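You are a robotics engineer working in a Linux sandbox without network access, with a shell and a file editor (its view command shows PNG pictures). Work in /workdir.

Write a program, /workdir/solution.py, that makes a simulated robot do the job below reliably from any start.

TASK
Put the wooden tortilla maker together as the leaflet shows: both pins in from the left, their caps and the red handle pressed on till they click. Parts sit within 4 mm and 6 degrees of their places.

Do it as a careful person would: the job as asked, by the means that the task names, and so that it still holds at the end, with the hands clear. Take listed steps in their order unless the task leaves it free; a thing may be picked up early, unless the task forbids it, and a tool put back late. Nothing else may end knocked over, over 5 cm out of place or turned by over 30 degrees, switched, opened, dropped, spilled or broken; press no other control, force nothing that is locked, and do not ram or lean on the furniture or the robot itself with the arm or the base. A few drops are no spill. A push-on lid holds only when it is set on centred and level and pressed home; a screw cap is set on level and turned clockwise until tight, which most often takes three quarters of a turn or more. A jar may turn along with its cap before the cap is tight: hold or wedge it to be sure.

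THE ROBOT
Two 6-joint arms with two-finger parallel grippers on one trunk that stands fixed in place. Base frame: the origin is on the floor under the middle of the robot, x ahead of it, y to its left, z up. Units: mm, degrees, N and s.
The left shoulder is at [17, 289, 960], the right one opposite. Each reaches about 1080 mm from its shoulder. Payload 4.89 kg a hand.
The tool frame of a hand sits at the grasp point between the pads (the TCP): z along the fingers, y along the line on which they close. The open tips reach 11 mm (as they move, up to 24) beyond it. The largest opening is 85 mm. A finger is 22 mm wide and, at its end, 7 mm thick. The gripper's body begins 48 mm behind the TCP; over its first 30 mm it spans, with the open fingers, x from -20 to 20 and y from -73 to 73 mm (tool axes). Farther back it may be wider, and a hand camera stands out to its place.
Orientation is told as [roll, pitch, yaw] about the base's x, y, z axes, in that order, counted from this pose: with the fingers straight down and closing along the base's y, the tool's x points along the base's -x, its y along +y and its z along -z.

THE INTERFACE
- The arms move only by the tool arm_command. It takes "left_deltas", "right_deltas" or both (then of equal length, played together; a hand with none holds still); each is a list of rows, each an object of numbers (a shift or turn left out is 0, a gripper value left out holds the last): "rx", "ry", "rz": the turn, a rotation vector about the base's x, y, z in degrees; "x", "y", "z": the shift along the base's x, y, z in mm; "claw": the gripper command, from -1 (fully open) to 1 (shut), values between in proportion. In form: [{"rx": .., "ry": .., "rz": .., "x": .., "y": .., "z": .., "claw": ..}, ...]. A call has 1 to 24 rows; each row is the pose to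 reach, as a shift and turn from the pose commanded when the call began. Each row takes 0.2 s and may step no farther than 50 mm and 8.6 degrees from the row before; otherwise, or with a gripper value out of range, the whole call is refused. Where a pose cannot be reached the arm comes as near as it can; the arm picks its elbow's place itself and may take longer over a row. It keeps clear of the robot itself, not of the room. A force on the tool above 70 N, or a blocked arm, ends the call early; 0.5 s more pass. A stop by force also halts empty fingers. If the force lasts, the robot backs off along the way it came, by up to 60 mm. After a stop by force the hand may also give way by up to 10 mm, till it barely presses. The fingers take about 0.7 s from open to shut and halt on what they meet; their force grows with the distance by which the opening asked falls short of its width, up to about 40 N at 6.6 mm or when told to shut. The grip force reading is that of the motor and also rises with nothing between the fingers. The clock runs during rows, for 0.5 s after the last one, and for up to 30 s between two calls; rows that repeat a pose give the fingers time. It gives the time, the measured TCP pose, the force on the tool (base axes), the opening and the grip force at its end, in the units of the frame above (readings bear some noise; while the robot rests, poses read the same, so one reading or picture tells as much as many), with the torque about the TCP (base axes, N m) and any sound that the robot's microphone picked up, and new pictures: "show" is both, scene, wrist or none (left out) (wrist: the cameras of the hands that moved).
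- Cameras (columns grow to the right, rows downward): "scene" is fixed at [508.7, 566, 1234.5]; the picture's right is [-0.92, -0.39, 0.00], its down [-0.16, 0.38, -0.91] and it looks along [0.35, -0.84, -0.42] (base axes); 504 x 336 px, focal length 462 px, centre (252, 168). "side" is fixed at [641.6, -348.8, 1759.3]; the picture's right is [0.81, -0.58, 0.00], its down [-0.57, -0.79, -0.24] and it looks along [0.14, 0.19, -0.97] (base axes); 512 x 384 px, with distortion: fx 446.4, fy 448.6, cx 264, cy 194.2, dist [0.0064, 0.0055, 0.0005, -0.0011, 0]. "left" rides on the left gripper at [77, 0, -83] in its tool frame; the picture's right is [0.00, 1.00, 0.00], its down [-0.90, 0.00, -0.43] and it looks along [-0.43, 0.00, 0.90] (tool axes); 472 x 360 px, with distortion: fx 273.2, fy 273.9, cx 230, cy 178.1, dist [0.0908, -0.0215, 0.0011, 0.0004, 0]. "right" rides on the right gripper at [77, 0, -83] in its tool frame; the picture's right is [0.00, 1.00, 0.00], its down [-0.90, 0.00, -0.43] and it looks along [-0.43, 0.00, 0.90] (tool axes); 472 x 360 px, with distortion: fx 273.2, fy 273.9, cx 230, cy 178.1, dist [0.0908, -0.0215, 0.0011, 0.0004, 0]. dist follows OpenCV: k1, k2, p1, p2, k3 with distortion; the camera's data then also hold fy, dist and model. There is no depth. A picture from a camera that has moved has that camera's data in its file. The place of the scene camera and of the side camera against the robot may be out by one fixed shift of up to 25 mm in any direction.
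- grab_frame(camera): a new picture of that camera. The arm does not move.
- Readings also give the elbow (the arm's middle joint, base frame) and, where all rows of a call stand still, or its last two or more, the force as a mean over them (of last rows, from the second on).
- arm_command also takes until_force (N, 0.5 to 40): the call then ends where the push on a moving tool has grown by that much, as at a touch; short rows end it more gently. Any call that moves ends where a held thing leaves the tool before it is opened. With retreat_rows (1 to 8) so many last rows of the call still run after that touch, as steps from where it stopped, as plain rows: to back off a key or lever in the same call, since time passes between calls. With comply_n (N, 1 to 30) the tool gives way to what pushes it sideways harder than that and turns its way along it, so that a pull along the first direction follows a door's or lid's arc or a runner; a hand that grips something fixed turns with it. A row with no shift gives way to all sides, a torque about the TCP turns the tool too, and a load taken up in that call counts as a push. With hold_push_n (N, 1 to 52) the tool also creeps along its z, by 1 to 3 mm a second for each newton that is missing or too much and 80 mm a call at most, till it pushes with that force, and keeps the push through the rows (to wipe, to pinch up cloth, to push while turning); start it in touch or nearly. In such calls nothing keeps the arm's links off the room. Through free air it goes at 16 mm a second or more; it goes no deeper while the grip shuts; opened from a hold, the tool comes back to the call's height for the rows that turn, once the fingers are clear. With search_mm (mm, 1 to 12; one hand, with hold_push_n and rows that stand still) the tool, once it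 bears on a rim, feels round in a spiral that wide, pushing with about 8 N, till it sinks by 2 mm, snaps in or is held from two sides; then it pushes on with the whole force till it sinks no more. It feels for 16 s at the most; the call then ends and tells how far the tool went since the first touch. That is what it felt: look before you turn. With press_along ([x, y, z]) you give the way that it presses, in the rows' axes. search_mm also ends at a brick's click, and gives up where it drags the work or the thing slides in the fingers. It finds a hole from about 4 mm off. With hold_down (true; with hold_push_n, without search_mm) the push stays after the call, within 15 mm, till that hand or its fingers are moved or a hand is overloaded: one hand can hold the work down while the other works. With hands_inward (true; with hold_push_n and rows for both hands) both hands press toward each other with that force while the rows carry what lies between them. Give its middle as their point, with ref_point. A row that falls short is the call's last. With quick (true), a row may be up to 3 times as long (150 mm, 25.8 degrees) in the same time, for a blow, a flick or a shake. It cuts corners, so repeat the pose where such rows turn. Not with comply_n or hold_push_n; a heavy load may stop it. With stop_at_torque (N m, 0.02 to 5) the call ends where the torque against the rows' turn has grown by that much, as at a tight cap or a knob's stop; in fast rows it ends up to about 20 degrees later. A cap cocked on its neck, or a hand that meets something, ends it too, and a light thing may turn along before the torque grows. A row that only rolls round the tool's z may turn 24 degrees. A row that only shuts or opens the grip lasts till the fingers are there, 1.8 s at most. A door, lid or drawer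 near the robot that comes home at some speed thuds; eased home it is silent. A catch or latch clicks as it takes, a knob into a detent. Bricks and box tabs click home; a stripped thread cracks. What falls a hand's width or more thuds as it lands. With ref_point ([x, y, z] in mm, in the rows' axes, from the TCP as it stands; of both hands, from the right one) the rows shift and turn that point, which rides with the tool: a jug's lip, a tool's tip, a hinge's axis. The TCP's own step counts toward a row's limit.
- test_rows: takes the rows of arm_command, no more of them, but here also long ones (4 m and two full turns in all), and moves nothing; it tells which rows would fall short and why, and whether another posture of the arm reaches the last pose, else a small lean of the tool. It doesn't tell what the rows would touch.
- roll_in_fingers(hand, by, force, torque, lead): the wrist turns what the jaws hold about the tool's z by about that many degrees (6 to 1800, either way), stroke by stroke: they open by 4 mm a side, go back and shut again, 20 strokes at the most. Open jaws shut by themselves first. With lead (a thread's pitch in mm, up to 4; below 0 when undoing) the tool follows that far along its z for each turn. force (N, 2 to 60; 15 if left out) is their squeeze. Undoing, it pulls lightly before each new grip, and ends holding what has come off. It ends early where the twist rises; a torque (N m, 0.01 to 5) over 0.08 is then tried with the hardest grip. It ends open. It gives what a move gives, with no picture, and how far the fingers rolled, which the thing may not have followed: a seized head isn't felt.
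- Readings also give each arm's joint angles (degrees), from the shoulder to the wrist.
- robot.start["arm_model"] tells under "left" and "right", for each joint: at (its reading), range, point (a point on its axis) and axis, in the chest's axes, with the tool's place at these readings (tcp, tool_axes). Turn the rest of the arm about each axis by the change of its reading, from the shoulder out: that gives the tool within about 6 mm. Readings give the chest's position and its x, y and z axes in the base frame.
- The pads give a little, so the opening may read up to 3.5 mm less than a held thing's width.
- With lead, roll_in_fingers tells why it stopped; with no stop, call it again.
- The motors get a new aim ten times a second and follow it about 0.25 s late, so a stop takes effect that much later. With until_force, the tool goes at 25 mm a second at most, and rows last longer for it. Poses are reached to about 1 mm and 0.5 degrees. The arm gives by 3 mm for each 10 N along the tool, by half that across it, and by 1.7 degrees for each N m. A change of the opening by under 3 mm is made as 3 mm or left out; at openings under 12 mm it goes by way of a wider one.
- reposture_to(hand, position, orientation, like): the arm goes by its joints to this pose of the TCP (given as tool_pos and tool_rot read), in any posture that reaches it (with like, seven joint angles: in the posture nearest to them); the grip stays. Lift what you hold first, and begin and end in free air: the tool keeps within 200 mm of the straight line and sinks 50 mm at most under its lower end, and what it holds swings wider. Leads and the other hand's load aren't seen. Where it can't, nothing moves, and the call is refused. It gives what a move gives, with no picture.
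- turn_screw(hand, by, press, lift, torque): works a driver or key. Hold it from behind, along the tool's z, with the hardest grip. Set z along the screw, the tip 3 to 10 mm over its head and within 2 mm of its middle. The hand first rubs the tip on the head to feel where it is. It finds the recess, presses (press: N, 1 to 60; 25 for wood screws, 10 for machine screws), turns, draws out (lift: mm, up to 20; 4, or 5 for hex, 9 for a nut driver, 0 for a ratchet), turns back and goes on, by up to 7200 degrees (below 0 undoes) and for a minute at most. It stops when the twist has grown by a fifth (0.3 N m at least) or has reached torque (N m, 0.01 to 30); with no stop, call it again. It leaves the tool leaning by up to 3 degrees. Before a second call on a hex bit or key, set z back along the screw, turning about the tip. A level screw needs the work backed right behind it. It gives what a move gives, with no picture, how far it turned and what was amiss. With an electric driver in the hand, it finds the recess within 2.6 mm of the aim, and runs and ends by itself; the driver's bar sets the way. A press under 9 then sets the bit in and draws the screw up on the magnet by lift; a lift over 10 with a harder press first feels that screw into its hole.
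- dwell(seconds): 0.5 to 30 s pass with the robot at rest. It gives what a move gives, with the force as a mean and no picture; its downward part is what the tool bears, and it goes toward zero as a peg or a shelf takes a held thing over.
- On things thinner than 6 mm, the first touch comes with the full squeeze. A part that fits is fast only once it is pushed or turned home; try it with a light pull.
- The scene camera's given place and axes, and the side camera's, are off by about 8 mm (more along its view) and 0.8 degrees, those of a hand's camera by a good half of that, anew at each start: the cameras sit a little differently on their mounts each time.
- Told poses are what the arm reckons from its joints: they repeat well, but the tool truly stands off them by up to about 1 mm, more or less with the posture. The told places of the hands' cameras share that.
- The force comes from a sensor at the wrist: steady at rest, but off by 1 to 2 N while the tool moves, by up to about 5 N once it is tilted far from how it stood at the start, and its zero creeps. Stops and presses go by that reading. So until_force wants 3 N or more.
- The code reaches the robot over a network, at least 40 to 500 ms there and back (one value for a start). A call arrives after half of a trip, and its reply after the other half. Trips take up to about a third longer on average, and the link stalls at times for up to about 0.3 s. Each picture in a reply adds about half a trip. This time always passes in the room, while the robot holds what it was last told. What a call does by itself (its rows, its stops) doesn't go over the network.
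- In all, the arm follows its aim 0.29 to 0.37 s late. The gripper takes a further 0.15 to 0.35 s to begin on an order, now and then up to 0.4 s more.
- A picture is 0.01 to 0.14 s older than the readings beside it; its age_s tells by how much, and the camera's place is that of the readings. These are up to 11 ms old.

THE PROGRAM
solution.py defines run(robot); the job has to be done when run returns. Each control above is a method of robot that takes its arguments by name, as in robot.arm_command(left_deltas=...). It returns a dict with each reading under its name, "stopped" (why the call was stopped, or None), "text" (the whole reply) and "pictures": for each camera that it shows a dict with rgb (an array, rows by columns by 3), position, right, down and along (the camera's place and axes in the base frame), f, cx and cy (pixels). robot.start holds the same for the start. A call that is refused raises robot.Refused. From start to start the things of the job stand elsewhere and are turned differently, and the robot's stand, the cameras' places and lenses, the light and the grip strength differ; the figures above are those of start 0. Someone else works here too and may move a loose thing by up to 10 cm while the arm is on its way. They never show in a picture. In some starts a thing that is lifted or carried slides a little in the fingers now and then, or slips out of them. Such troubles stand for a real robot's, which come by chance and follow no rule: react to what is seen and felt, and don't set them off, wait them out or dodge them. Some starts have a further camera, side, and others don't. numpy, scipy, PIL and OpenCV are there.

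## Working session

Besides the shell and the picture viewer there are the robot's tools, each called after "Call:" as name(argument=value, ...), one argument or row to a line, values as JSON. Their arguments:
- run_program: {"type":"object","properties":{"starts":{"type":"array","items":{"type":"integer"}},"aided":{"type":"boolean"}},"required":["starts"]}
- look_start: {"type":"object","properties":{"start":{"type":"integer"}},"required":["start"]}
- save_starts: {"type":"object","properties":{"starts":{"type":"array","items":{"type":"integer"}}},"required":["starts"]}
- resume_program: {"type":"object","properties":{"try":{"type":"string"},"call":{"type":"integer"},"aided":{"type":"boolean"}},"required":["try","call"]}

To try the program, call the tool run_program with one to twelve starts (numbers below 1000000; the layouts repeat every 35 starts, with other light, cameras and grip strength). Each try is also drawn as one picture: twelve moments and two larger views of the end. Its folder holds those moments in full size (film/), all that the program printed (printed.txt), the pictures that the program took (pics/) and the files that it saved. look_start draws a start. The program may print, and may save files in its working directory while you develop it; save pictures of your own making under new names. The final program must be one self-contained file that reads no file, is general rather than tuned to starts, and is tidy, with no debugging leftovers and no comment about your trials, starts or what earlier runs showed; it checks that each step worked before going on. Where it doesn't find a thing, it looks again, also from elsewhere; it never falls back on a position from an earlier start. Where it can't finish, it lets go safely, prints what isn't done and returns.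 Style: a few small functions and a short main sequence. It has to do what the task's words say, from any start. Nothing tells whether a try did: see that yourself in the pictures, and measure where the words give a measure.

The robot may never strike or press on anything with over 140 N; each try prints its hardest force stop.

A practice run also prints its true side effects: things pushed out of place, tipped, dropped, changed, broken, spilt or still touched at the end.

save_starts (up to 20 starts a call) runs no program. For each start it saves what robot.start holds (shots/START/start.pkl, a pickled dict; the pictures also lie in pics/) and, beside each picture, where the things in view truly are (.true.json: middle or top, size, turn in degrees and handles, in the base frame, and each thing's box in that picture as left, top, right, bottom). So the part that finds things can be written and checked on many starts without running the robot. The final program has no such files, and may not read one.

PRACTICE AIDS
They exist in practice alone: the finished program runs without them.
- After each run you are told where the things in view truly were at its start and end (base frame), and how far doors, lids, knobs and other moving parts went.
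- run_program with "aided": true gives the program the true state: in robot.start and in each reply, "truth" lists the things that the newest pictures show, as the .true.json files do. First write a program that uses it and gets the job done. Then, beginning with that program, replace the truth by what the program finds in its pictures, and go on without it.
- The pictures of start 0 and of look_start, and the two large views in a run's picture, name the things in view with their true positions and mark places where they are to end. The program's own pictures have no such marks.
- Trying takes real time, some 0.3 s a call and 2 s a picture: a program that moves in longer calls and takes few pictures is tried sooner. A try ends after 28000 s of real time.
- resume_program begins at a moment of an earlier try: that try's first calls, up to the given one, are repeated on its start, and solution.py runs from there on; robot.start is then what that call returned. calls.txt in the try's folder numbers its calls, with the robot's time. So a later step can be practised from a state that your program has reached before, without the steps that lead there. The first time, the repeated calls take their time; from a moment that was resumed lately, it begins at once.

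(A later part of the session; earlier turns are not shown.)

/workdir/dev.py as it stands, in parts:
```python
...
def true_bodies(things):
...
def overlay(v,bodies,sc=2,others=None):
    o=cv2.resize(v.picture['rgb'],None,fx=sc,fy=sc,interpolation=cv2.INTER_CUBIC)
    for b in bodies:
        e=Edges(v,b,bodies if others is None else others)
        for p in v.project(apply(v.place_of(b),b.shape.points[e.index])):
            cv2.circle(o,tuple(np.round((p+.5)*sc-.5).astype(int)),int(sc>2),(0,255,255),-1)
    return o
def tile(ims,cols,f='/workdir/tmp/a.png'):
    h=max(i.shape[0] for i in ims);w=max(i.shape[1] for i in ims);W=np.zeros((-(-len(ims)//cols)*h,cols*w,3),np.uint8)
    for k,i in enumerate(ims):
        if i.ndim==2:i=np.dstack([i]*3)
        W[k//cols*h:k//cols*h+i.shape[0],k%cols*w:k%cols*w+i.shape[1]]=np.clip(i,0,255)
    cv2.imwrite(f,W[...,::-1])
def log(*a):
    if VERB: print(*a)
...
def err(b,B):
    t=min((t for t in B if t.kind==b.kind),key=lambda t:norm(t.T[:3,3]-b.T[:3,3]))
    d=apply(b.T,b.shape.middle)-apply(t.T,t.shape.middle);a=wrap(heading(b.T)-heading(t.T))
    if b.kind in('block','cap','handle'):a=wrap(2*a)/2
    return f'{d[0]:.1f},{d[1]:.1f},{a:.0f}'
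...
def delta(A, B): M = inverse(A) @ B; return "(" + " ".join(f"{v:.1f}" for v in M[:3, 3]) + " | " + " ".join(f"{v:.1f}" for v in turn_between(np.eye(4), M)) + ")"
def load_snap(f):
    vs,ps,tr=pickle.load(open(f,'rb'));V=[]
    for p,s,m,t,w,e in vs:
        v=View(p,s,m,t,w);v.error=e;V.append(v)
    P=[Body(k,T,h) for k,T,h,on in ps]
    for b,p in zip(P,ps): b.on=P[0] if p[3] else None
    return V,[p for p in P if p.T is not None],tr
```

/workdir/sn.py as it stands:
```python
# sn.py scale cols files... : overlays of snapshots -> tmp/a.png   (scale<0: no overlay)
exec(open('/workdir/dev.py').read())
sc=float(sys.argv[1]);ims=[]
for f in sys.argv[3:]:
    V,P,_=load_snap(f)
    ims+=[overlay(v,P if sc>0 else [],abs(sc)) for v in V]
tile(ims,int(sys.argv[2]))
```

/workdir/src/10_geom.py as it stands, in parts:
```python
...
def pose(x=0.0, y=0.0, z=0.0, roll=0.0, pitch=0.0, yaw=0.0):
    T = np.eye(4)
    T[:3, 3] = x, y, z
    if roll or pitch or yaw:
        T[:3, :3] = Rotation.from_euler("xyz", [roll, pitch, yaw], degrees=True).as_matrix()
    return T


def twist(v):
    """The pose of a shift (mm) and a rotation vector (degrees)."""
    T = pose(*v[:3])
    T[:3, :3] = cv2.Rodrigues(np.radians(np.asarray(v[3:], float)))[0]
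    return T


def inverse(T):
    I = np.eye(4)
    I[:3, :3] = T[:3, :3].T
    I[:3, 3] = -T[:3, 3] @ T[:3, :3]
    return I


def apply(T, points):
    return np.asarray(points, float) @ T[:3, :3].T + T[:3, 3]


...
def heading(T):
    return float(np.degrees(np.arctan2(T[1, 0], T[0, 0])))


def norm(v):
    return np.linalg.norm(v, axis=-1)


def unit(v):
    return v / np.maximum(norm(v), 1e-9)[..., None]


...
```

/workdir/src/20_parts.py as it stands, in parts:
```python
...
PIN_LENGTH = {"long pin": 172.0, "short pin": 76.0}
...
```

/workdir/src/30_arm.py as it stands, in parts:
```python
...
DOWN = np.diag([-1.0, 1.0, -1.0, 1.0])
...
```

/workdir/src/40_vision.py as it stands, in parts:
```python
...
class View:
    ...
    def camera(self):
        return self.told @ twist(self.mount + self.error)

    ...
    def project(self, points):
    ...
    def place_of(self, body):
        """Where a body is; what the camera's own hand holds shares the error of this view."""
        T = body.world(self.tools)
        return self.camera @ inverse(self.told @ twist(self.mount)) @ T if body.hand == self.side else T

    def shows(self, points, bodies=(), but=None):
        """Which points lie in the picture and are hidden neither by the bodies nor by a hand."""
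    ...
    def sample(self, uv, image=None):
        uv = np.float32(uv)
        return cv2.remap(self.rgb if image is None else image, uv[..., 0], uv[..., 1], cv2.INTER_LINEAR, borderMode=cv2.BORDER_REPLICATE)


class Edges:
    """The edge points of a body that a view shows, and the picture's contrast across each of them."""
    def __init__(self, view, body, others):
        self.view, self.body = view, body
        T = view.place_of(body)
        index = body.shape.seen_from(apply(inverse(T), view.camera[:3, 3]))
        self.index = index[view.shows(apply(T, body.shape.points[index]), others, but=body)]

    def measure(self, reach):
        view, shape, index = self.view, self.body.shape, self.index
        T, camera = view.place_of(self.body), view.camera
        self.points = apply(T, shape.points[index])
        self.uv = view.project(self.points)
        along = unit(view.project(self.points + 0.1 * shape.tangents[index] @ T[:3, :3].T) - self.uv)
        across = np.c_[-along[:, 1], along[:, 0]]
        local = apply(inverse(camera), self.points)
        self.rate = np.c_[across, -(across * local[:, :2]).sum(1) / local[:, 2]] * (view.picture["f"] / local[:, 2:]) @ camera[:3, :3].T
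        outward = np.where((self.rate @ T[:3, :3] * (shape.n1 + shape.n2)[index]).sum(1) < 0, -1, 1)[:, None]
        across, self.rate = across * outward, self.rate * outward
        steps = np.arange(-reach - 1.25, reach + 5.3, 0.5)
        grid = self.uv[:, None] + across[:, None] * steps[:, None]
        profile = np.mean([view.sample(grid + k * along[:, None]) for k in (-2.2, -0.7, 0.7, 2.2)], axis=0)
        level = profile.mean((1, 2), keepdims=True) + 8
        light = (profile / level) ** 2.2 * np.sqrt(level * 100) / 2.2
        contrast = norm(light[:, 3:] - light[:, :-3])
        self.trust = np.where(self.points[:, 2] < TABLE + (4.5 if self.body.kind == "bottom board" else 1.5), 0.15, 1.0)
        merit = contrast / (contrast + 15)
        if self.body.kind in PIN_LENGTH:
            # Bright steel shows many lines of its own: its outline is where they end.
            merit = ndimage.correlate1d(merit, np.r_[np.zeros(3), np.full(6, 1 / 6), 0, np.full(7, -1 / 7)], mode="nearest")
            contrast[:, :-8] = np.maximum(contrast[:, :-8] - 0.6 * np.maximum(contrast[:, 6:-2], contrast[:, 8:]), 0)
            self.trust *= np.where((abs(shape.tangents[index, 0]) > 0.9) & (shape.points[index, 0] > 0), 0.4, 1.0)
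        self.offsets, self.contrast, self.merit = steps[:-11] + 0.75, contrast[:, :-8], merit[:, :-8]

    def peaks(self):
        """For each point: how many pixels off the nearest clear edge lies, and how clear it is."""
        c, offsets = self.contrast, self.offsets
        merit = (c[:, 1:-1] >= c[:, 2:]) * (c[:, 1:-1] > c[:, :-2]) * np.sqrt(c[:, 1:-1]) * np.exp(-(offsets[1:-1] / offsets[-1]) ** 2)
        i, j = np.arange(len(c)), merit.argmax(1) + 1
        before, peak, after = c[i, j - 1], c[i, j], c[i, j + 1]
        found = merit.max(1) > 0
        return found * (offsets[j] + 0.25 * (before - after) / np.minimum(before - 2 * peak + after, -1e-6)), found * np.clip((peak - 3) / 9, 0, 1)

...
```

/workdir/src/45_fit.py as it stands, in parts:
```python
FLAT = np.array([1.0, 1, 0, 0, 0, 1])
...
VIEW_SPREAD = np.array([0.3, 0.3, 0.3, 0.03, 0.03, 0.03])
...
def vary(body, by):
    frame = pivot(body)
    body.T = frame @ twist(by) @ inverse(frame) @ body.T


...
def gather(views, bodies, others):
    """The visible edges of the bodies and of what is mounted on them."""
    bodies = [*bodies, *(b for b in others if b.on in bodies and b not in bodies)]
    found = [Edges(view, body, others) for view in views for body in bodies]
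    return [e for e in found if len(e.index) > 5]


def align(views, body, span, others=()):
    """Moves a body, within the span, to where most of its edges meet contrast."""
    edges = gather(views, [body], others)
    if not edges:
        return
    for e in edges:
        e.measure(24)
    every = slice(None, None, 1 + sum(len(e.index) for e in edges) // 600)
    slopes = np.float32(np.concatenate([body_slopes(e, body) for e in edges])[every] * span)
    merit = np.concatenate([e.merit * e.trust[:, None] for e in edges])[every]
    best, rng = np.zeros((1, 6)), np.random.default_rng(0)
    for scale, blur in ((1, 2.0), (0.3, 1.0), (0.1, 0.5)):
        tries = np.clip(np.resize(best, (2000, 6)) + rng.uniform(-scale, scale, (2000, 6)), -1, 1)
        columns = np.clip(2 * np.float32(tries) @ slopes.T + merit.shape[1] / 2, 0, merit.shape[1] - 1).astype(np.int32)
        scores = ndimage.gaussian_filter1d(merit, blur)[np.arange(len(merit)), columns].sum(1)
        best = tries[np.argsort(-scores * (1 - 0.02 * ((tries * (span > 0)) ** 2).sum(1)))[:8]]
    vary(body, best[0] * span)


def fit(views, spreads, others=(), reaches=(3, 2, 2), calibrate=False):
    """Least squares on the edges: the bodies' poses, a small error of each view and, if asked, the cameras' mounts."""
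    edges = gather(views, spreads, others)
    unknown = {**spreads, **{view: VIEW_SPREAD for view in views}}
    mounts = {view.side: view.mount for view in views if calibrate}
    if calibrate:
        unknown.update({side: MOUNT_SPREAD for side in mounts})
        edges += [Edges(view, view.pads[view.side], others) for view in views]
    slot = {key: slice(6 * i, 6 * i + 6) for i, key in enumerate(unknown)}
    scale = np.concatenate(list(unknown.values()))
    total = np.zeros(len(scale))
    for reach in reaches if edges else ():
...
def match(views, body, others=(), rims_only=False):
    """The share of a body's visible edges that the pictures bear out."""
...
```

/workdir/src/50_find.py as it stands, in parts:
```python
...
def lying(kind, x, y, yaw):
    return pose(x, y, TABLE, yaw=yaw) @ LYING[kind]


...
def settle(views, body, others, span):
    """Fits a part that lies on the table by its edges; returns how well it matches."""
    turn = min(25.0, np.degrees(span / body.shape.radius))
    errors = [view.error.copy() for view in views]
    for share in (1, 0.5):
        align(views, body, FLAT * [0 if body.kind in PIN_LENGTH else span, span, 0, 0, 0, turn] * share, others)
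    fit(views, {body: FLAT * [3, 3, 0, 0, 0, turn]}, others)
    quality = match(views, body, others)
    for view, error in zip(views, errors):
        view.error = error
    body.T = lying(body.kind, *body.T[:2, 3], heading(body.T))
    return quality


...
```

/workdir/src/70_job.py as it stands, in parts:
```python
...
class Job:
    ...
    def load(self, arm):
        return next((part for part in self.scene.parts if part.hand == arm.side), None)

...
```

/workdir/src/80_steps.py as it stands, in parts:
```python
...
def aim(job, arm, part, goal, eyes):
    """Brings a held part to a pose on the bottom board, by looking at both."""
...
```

Call:
resume_program(
  try="012_start0",
  call=34,
)

```text
start 0: the program crashed; ended at 142 s after 24 calls; force stops 0; side effects: tortilla hinge pin is still touched; picture: runs/013_start0/film.png
truly, at the start (base frame, mm): bottom board middle [907.0, -231.0, 788.0], turned -82.0 degrees; top board middle [945.0, 0.0, 757.0], turned -111.0 degrees; pressure block middle [751.0, 58.0, 751.0], turned -45.0 degrees; wooden lever middle [922.0, -361.0, 752.0], turned -90.0 degrees; long pin middle [727.0, -134.0, 747.0], turned 73.0 degrees; short pin middle [914.0, -451.0, 747.0], turned 87.0 degrees; pin cap middle [689.0, -284.0, 749.0], turned 159.0 degrees; pin cap middle [993.0, -467.0, 749.0], turned -175.0 degrees; lever handle middle [729.0, -420.0, 754.0], turned -163.0 degrees; red tape gun middle [866.0, 214.0, 769.0], turned 10.0 degrees
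truly, at the end (base frame, mm): bottom board middle [911.0, -248.0, 788.0], turned -74.0 degrees; top board middle [896.0, -253.0, 782.0], turned -75.0 degrees; pressure block middle [751.0, 59.0, 751.0], turned -45.0 degrees; wooden lever middle [922.0, -362.0, 752.0], turned -89.0 degrees; long pin middle [827.0, -110.0, 770.0], turned -15.0 degrees; short pin middle [914.0, -451.0, 747.0], turned 87.0 degrees; pin cap middle [689.0, -284.0, 749.0], turned 159.0 degrees; pin cap middle [993.0, -467.0, 749.0], turned -175.0 degrees; lever handle middle [729.0, -420.0, 754.0], turned -163.0 degrees; red tape gun middle [866.0, 214.0, 769.0], turned 10.0 degrees; tortilla maker leaflet middle [1202.0, -172.0, 873.0], turned -87.0 degrees
truly, parts that move: brown carton right bottom flap turns from 90 (shut) to 0 (open) degrees: -0 at the start, -0 to -0 on the way, -0 at the end; brown carton back bottom flap turns from 90 (shut) to 0 (open) degrees: 0 at the start, 0 to 0 on the way, 0 at the end; brown carton right wall turns from 90 (shut) to 0 (open) degrees: 2 at the start, 2 to 2 on the way, 2 at the end; brown carton back wall turns from 90 (shut) to 0 (open) degrees: 178 at the start, 178 to 178 on the way, 178 at the end; brown carton right top flap turns from 90 (shut) to 0 (open) degrees: -0 at the start, -0 to -0 on the way, -0 at the end
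| 0.0 0.0 -0.1) match [0.65 0.56 0.42 0.66] [-0.05  0.07 -0.06] tip [-100.59   85.54   38.91]
[129]   ! left ['stopped in row 7 (left hand): UF'] []
[129] lead (-7.7 0.4 -0.3 | 0.3 0.0 -0.1) [ 0.5  0.1 -0.7]
[131] lead (-0.0 0.7 0.3 | 0.3 0.0 -0.1) [ 0.5 -0.1 -0.7]
[131] OFFSET (1, 0)
[132] aim long pin 12.36 held (0.7 0.1 -0.9 | 0.2 1.8 -0.1) base (-1.5 0.2 0.9 | 0.0 0.0 -0.1) match [0.59 0.4  0.12 0.23] [-0.06 -0.47  0.39] tip [-94.54  83.28  32.24]
[136] aim long pin 270.05 held (2.2 0.1 0.3 | -0.2 1.7 0.2) base (-3.2 1.9 12.6 | 0.0 0.0 0.2) match [0.57 0.46 0.   0.07] [-0.18 -0.15 -0.05] tip [-5.15  4.06  0.08]
[140]   ! left ['left hand out of reach, approached as far as the arm can: row 13 (row 13: the arm would meet the other arm; short by 6.0 mm and 2.0 degrees)'] []
Traceback (most recent call last):
  File "solution.py", line 1160, in run
    aim(job, arm, pin, goal, eyes)
    ~~~^^^^^^^^^^^^^^^^^^^^^^^^^^^
  File "solution.py", line 1078, in aim
    log("aim", part.kind, round(miss, 2), "held", delta(pose(z=16), part.T @ inverse(was[0]) @ pose(z=16)), "base", delta(was[1], scene.base.T), "match", np.array([match([v], b, scene.bodies) for b in (part, scene.base) for v in views]), views[-1].error[:3], "tip", apply(inverse(scene.base.T) @ arm.T @ part.T, [PIN_LENGTH.get(part.kind, 0), 0, 0]))  #DBG
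                                                                                                                    ~~~~~^^^^^^^^^^^^^^^^^^^^^^
  File "solution.py", line 1177, in delta
    def delta(A, B): M = inverse(A) @ B; return "(" + " ".join(f"{v:.1f}" for v in M[:3, 3]) + " | " + " ".join(f"{v:.1f}" for v in turn_between(np.eye(4), M)) + ")"  #DBG
                                                                                                                                    ~~~~~~~~~~~~^^^^^^^^^^^^^^
  File "solution.py", line 40, in turn_between
    return Rotation.from_matrix(B[:3, :3] @ A[:3, :3].T).as_rotvec(degrees=True)
           ~~~~~~~~~~~~~~~~~~~~^^^^^^^^^^^^^^^^^^^^^^^^^
  File "scipy/spatial/transform/_rotation.pyx", line 1143, in scipy.spatial.transform._rotation.Rotation.from_matrix
ValueError: Non-positive determinant (left-handed or null coordinate frame) in rotation matrix 0: [[0. 0. 0.]
 [0. 0. 0.]
 [0. 0. 0.]].
```

```bash
cd /workdir; cat runs/013*/printed.txt | cut -c1-200 | sed 's/long pin//; s/match \[.*\] tip/tip/' | head -70
```

```text
[91] CHECKPOINT top None
[91] plan  left (90.0 0.0 19.5 | 0.0 0.0 0.0) 30 (0.0 0.0 0.0 | 0.0 0.0 0.0) (0.0 0.0 0.0 | 7.0 0.0 0.0)
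[101] hover  0.55 (0.8 0.0 0.0 | 0.0 0.0 -0.7)
[108] gripped 8.1 [-0.11  0.29  0.45] 39.8 (-0.2 0.1 0.1 | -0.1 0.4 0.1)
[111] vantage right 17.5 40 0 0
[115] CHECKPOINT standoff 9
[115] OFFSET (0, 0)
[116] aim  5.09 held (0.8 -0.4 -1.3 | -0.0 1.6 -0.0) base (-0.4 0.1 0.0 | 0.0 0.0 0.4) tip [-99.34  87.45  35.63]
[119] aim  5.82 held (-0.2 -0.1 1.3 | 0.1 -2.3 0.3) base (-0.0 0.2 0.0 | 0.0 0.0 -0.0) tip [-101.34   85.25   38.97]
[122] aim  5.43 held (-0.2 0.0 -1.2 | 0.0 2.1 -0.2) base (-0.1 -0.0 0.0 | 0.0 0.0 0.0) tip [-99.55  86.07  35.02]
[125] aim  5.19 held (-0.2 -0.0 0.9 | 0.3 -2.1 -0.0) base (0.2 -0.1 0.0 | 0.0 0.0 -0.1) tip [-100.59   85.54   38.91]
[129]   ! left ['stopped in row 7 (left hand): UF'] []
[129] lead (-7.7 0.4 -0.3 | 0.3 0.0 -0.1) [ 0.5  0.1 -0.7]
[131] lead (-0.0 0.7 0.3 | 0.3 0.0 -0.1) [ 0.5 -0.1 -0.7]
[131] OFFSET (1, 0)
[132] aim  12.36 held (0.7 0.1 -0.9 | 0.2 1.8 -0.1) base (-1.5 0.2 0.9 | 0.0 0.0 -0.1) tip [-94.54  83.28  32.24]
[136] aim  270.05 held (2.2 0.1 0.3 | -0.2 1.7 0.2) base (-3.2 1.9 12.6 | 0.0 0.0 0.2) tip [-5.15  4.06  0.08]
[140]   ! left ['left hand out of reach, approached as far as the arm can: row 13 (row 13: the arm would meet the other arm; short by 6.0 mm and 2.0 degrees)'] []
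Traceback (most recent call last):
  File "solution.py", line 1160, in run
    aim(job, arm, pin, goal, eyes)
    ~~~^^^^^^^^^^^^^^^^^^^^^^^^^^^
  File "solution.py", line 1078, in aim
    log("aim", part.kind, round(miss, 2), "held", delta(pose(z=16), part.T @ inverse(was[0]) @ pose(z=16)), "base", delta(was[1], scene.base.T), "match", np.array([match([v], b, scene.bodies) for b in
                                                                                                                    ~~~~~^^^^^^^^^^^^^^^^^^^^^^
  File "solution.py", line 1177, in delta
    def delta(A, B): M = inverse(A) @ B; return "(" + " ".join(f"{v:.1f}" for v in M[:3, 3]) + " | " + " ".join(f"{v:.1f}" for v in turn_between(np.eye(4), M)) + ")"  #DBG
                                                                                                                                    ~~~~~~~~~~~~^^^^^^^^^^^^^^
  File "solution.py", line 40, in turn_between
    return Rotation.from_matrix(B[:3, :3] @ A[:3, :3].T).as_rotvec(degrees=True)
           ~~~~~~~~~~~~~~~~~~~~^^^^^^^^^^^^^^^^^^^^^^^^^
  File "scipy/spatial/transform/_rotation.pyx", line 1143, in scipy.spatial.transform._rotation.Rotation.from_matrix
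ValueError: Non-positive determinant (left-handed or null coordinate frame) in rotation matrix 0: [[0. 0. 0.]
 [0. 0. 0.]
 [0. 0. 0.]].
```

```bash
cd /workdir && python3 - <<'E'
p='src/45_fit.py';s=open(p).read()
s=s.replace("body.T = frame @ twist(by) @ inverse(frame) @ body.T","body.T = frame @ twist(by) @ np.linalg.solve(frame, body.T)")
open(p,'w').write(s)
E
python3 sn.py 2 2 runs/013_start0/s002* runs/013_start0/s003*
```

```text
(no output)
```

View /workdir/tmp/a.png

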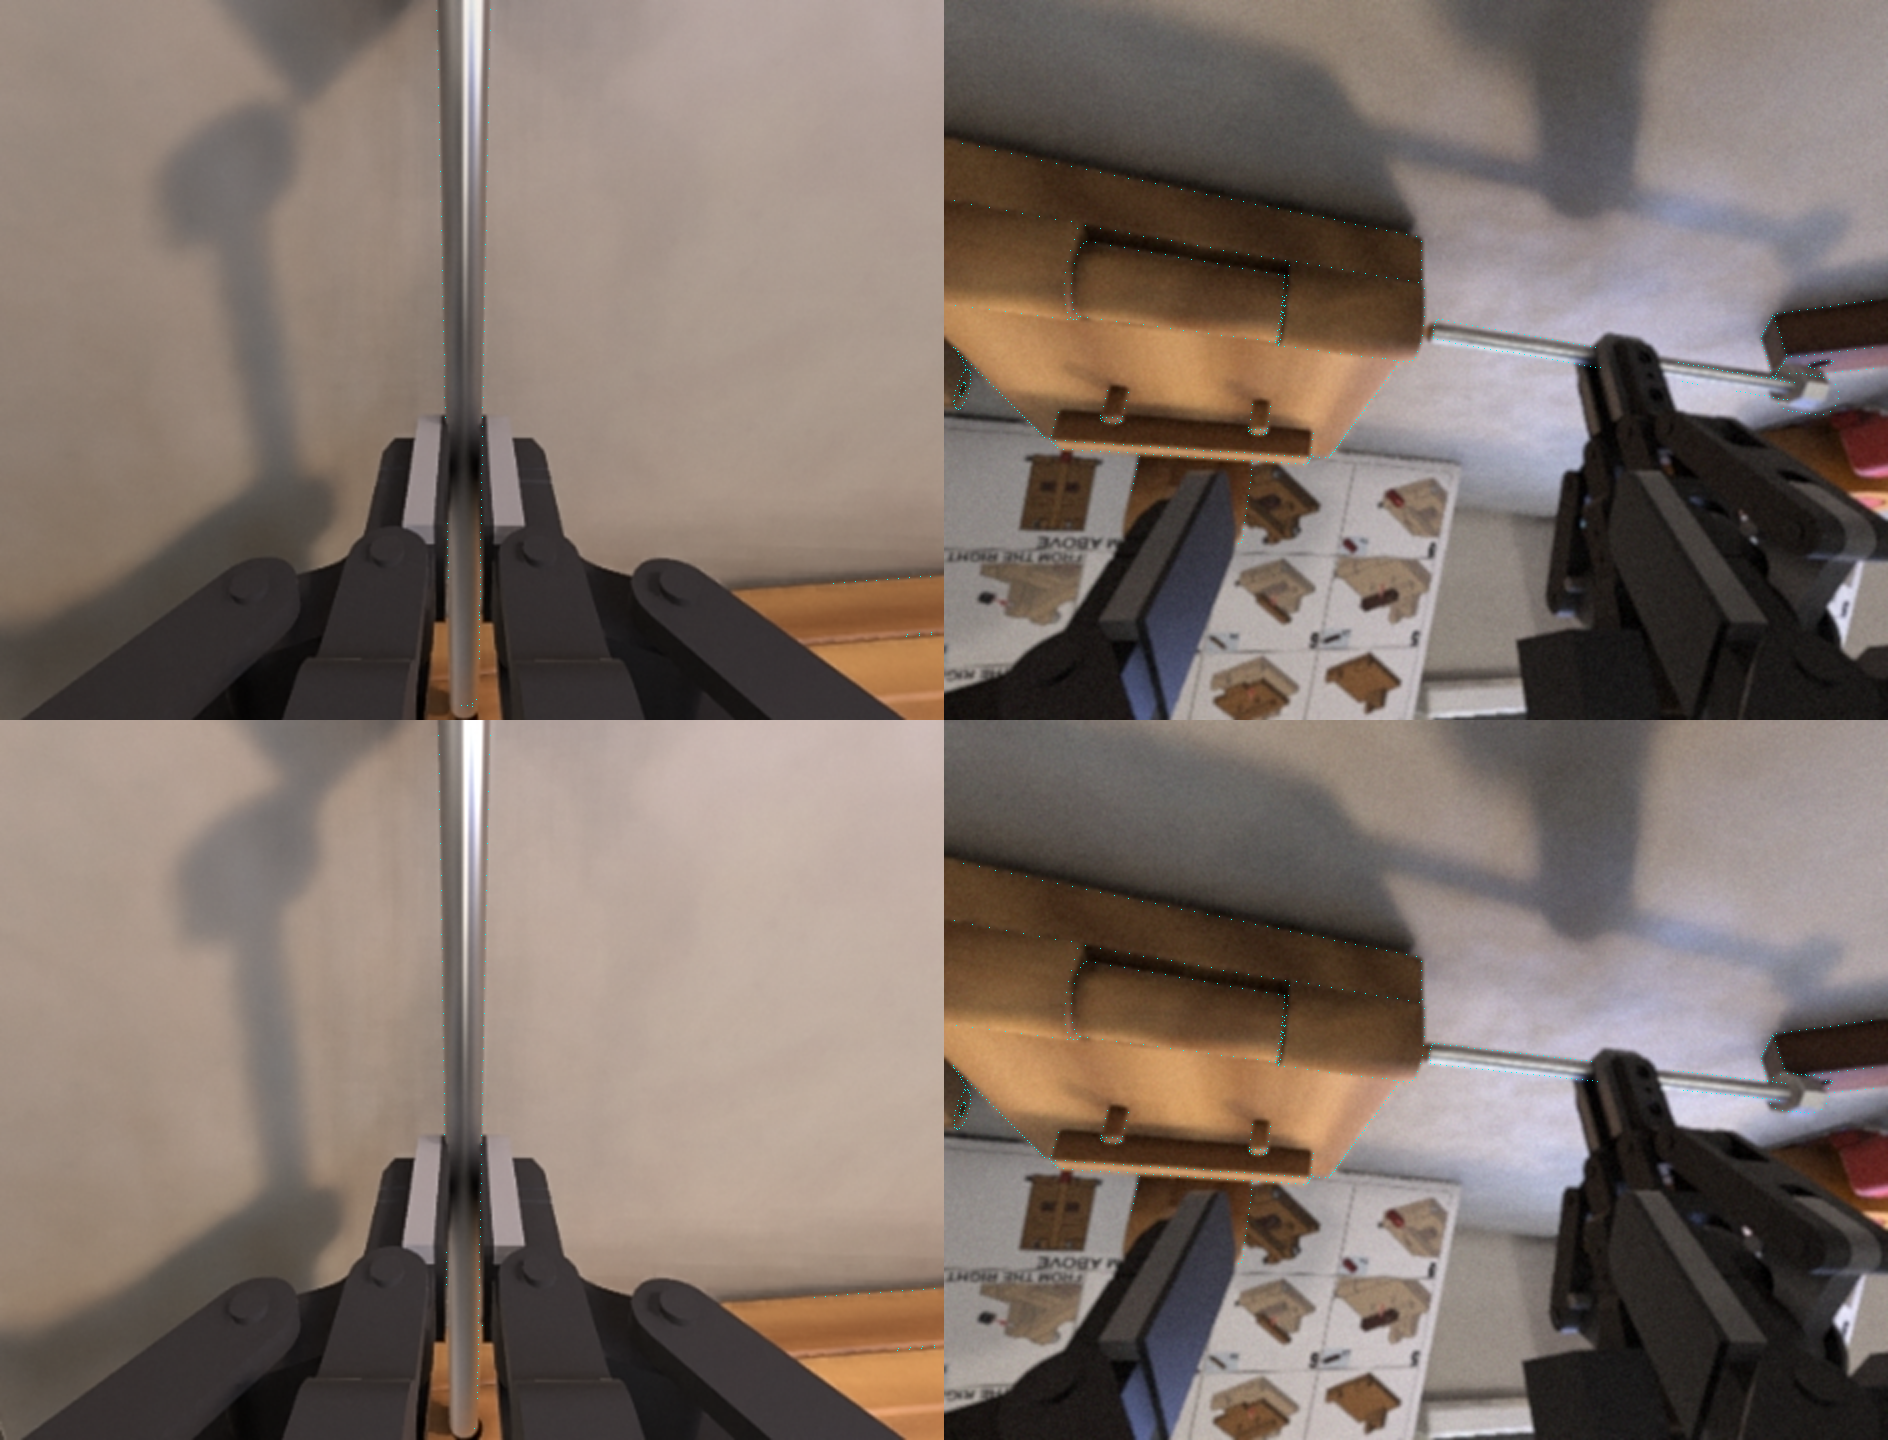

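```bash
cd /workdir && cat > tmp/lk.py <<'E'
exec(open('dev.py').read())
ims=[]
G=inverse(pose(90,0,19.5)@DOWN)
for f in sorted(glob.glob('runs/013*/s*aim.pkl'))[:3]:
    V,P,_=load_snap(f);b=P[7];b.T=G
    for v in V:
        T=v.place_of(b);e=apply(inverse(T),v.camera[:3,3]);n=unit(np.cross(e,[1,0,0]))
        s,w=np.meshgrid(np.arange(-20,180,1/3),np.arange(-10,10,1/8))
        im=cv2.remap(v.picture['rgb'],*np.float32(v.project(apply(T,s[...,None]*[1,0,0]+w[...,None]*n))).transpose(2,0,1),cv2.INTER_CUBIC)
        im[[48,112],::12]=(255,0,0);ims.append(im)
tile(ims,2)
E
python3 tmp/lk.py
```

```text
(no output)
```

View /workdir/tmp/a.png

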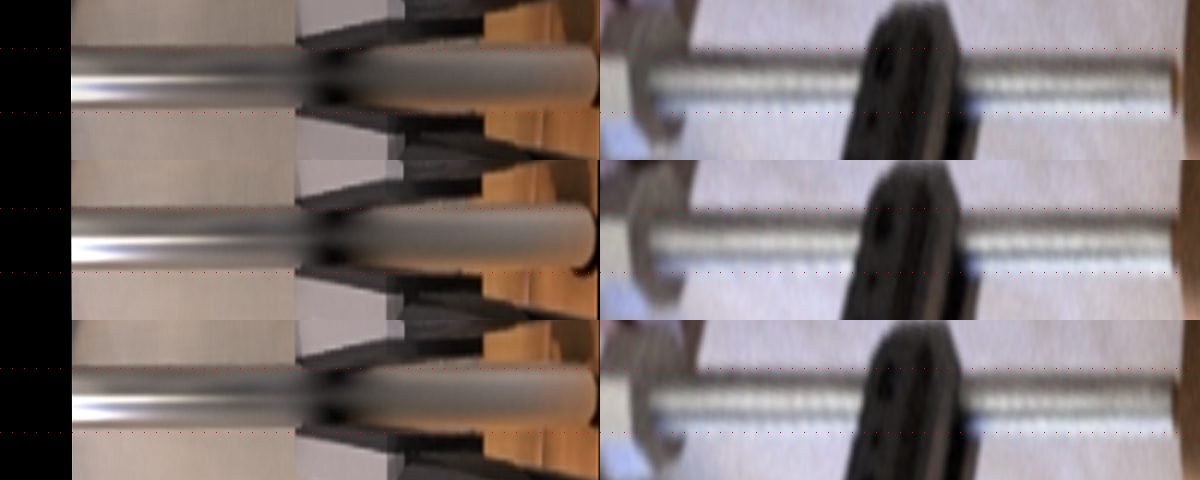

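```bash
cd /workdir && python3 - <<'E'
p='src/40_vision.py';s=open(p).read()
a=s.index("        merit = contrast / (contrast + 15)");b=s.index("    def peaks(")
s=s[:a]+'''        self.offsets = steps[:-3] + 0.75

'''+s[b:]
s=s.replace("steps = np.arange(-reach - 1.25, reach + 5.3, 0.5)","steps = np.arange(-reach - 1.25, reach + 1.3, 0.5)").replace("        contrast = norm(light[:, 3:]","        self.contrast = norm(light[:, 3:]")
s=s.replace("""        self.index = index[view.shows(""","""        if body.kind in PIN_LENGTH:
            index = index[(body.shape.points[index, 0] < 0) | (abs(body.shape.tangents[index, 0]) < 0.9)]
        self.index = index[view.shows(""")
s+='''

class Shaft(Edges):
    """The middle line of a pin, in mm. Bright steel shows streaks all along it: its outline is where they end."""

    ACROSS = np.arange(-14, 14.1, 0.25)

    def __init__(self, view, body, others):
        self.view, self.body = view, body
        x = np.arange(5, PIN_LENGTH[body.kind])
        shown = view.shows(apply(view.place_of(body), np.outer(x, [1, 0, 0])), others, but=body)
        self.index = x[ndimage.binary_erosion(shown, iterations=3) & (shown.sum() > 25)]

    def streaks(self, slope):
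        grid = self.points[:, None] + (self.ACROSS + slope * self.along[:, None])[..., None] * self.rate[0]
        return np.gradient(np.log(self.view.sample(self.view.project(grid)) + 30), axis=1)

    def measure(self, reach):
        T = self.view.place_of(self.body)
        self.points, self.along = apply(T, np.outer(self.index, [1, 0, 0])), self.index - self.index.mean()
        sight = self.view.camera[:3, 3] - self.points.mean(0)
        self.rate = np.tile(unit(np.cross(T[:3, 0], sight)), (len(self.index), 1))
        self.trust = np.full(len(self.index), 0.25)
        slope = 0.0
        for step in (0.016, 0.002):
            slope = max(slope + step * np.arange(-6, 7), key=lambda s: (self.streaks(s).mean(0) ** 2).sum())
        contrast = np.mean([norm(piece.mean(0)) for piece in np.array_split(self.streaks(slope), 1 + len(self.index) // 40)], axis=0)
        level = contrast / (contrast + 0.02)
        blur = 0.3 + 1.3 * norm(sight) / self.view.picture["f"]
        beyond = abs(np.arange(-8, 8.1, 0.25)) - 4
        bands = [abs(beyond) < 0.3, beyond < 0, (beyond > blur) & (beyond < blur + 2)]
        score = np.correlate(level, sum(w * band / band.sum() for w, band in zip((0.6, 0.4, -1), bands)), "valid")
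        self.miss, self.clarity = (score.argmax() - len(score) // 2) / 4 + slope * self.along, np.clip(score.max() / 0.25, 0, 1)

    def peaks(self):
        return self.miss, np.full(len(self.miss), self.clarity)
'''
open(p,'w').write(s)
p='src/45_fit.py';s=open(p).read()
s=s.replace("""    found = [Edges(view, body, others) for view in views for body in bodies]
""","""    found = [Edges(view, body, others) for view in views for body in bodies]
    found += [Shaft(view, body, others) for view in views for body in bodies if body.kind in PIN_LENGTH]
""")
s=s.replace("""    edges = gather(views, [body], others)
    if not edges:
        return
    for e in edges:
        e.measure(24)""","""    edges = [e for e in gather(views, [body], others) if not isinstance(e, Shaft)]
    if not edges:
        return
    for e in edges:
        e.measure(24)""").replace("e.merit * e.trust","e.contrast / (e.contrast + 15) * e.trust")
s=s.replace("def fit(views, spreads, others=(), reaches=(3, 2, 2), calibrate=False):","def fit(views, spreads, others=(), reaches=(3, 2, 2), calibrate=False):")
s=s.replace("""**{view: VIEW_SPREAD for view in views}}""","""**{view: VIEW_SPREAD * (1 if calibrate else 0.5 if view.side == views[0].side else 2.5) for view in views}}""")
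s=s.replace('''the cameras' mounts."""''','''the cameras' mounts.

    The poses come out as the arm of the first view reckons."""''')
open(p,'w').write(s)
p='src/50_find.py';s=open(p).read()
s=s.replace("""    for share in (1, 0.5):
        align(views, body, FLAT * [0 if body.kind in PIN_LENGTH else span, span, 0, 0, 0, turn] * share, others)
""","""    for share in () if body.kind in PIN_LENGTH else (1, 0.5):
        align(views, body, FLAT * [span, span, 0, 0, 0, turn] * share, others)
""")
open(p,'w').write(s)
E
cat > tmp/lk.py <<'E'
exec(open('dev.py').read())
ims=[]
G=inverse(pose(90,0,19.5)@DOWN)
for f in sorted(glob.glob('runs/013*/s*aim.pkl'))[:4]:
  for d in (np.zeros(6),[0,0,3,0,4,0]):
    V,P,_=load_snap(f);b=P[7];b.T=G;vary(b,d);t0=time.time()
    for v in V:v.error*=0
    fit(V,{b:np.array([1.5,.2,1.5,.4,3,.4]),P[0]:FLAT},P)
    print(delta(pose(z=16),b.T@inverse(G)@pose(z=16)),V[1].error,match(V,b,P),[(round(e.clarity,2),round(e.miss.mean(),2)) for e in gather(V,[b],P) if isinstance(e,Shaft) and not e.measure(2)],round(time.time()-t0,2))
for f in sorted(glob.glob('runs/0*/s*hover.pkl')):
    V,P,_=load_snap(f)
    if P[1].on:
        n=int(f.split('start')[1].split('/')[0]);B=true_bodies(json.load(open(f'/workdir/shots/{n}/pics/000_scene.true.json'))['things']);t=[b for b in B if b.kind=='long pin'][0]
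        P[7].T=lying('long pin',*t.T[:2,3],heading(t.T))@pose(1,-2,yaw=2);print(settle(V,P[7],P,5),err(P[7],B))
        ims+=[overlay(V[0],P[7:8],1)]
tile(ims,4)
E
python3 tmp/lk.py | sed 's/np.float64//g'
```

```text
(-0.9 0.0 -0.1 | -0.0 -0.3 -0.1) [ 0.1   0.06 -0.15  0.02  0.    0.  ] 0.5037066286957245 [((0.78), (-3.75)), ((1.0), (-0.0))] 0.31
(-0.8 0.0 0.2 | 0.0 -0.1 -0.2) [ 0.12 -0.11 -0.26  0.01  0.   -0.02] 0.4751134525586769 [((0.79), (-2.25)), ((1.0), (-0.25))] 0.3
(0.8 0.0 0.1 | -0.0 -0.1 0.2) [ 0.05  0.13 -0.3   0.02  0.02 -0.01] 0.4528046834119832 [((0.77), (-2.25)), ((1.0), (0.0))] 0.3
(-0.4 -0.0 2.6 | 0.0 2.6 -0.2) [ 0.25  0.14 -0.22  0.02  0.01 -0.  ] 0.22523002503749734 [((0.76), (3.25)), ((1.0), (-2.25))] 0.31
(-0.2 0.0 -0.0 | -0.0 -0.3 0.1) [ 0.1   0.06 -0.29  0.02  0.01 -0.01] 0.4639435170338783 [((0.78), (-2.25)), ((1.0), (0.0))] 0.31
(-0.5 0.1 0.3 | 0.0 -0.2 -0.0) [ 0.17 -0.1  -0.38  0.02  0.01 -0.03] 0.4764790356792829 [((0.79), (-2.25)), ((1.0), (0.0))] 0.3
(0.0 0.0 -0.2 | -0.0 -0.2 0.1) [ 0.07  0.21 -0.34  0.03  0.01  0.  ] 0.46568474835406265 [((0.76), (-2.0)), ((1.0), (0.0))] 0.29
(-0.8 -0.1 2.6 | 0.0 2.7 -0.1) [ 0.18  0.22 -0.26  0.03  0.01  0.  ] 0.22053156402939234 [((0.76), (3.25)), ((1.0), (-2.5))] 0.3
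0.7723032431109927 0.4,-0.1,-1
0.7213922477442156 -1.1,-0.8,-0
0.7525654411128008 0.1,0.4,-1
0.7488702260146266 -1.0,-0.3,-1
0.6949465478175543 -1.6,-0.8,-1
```

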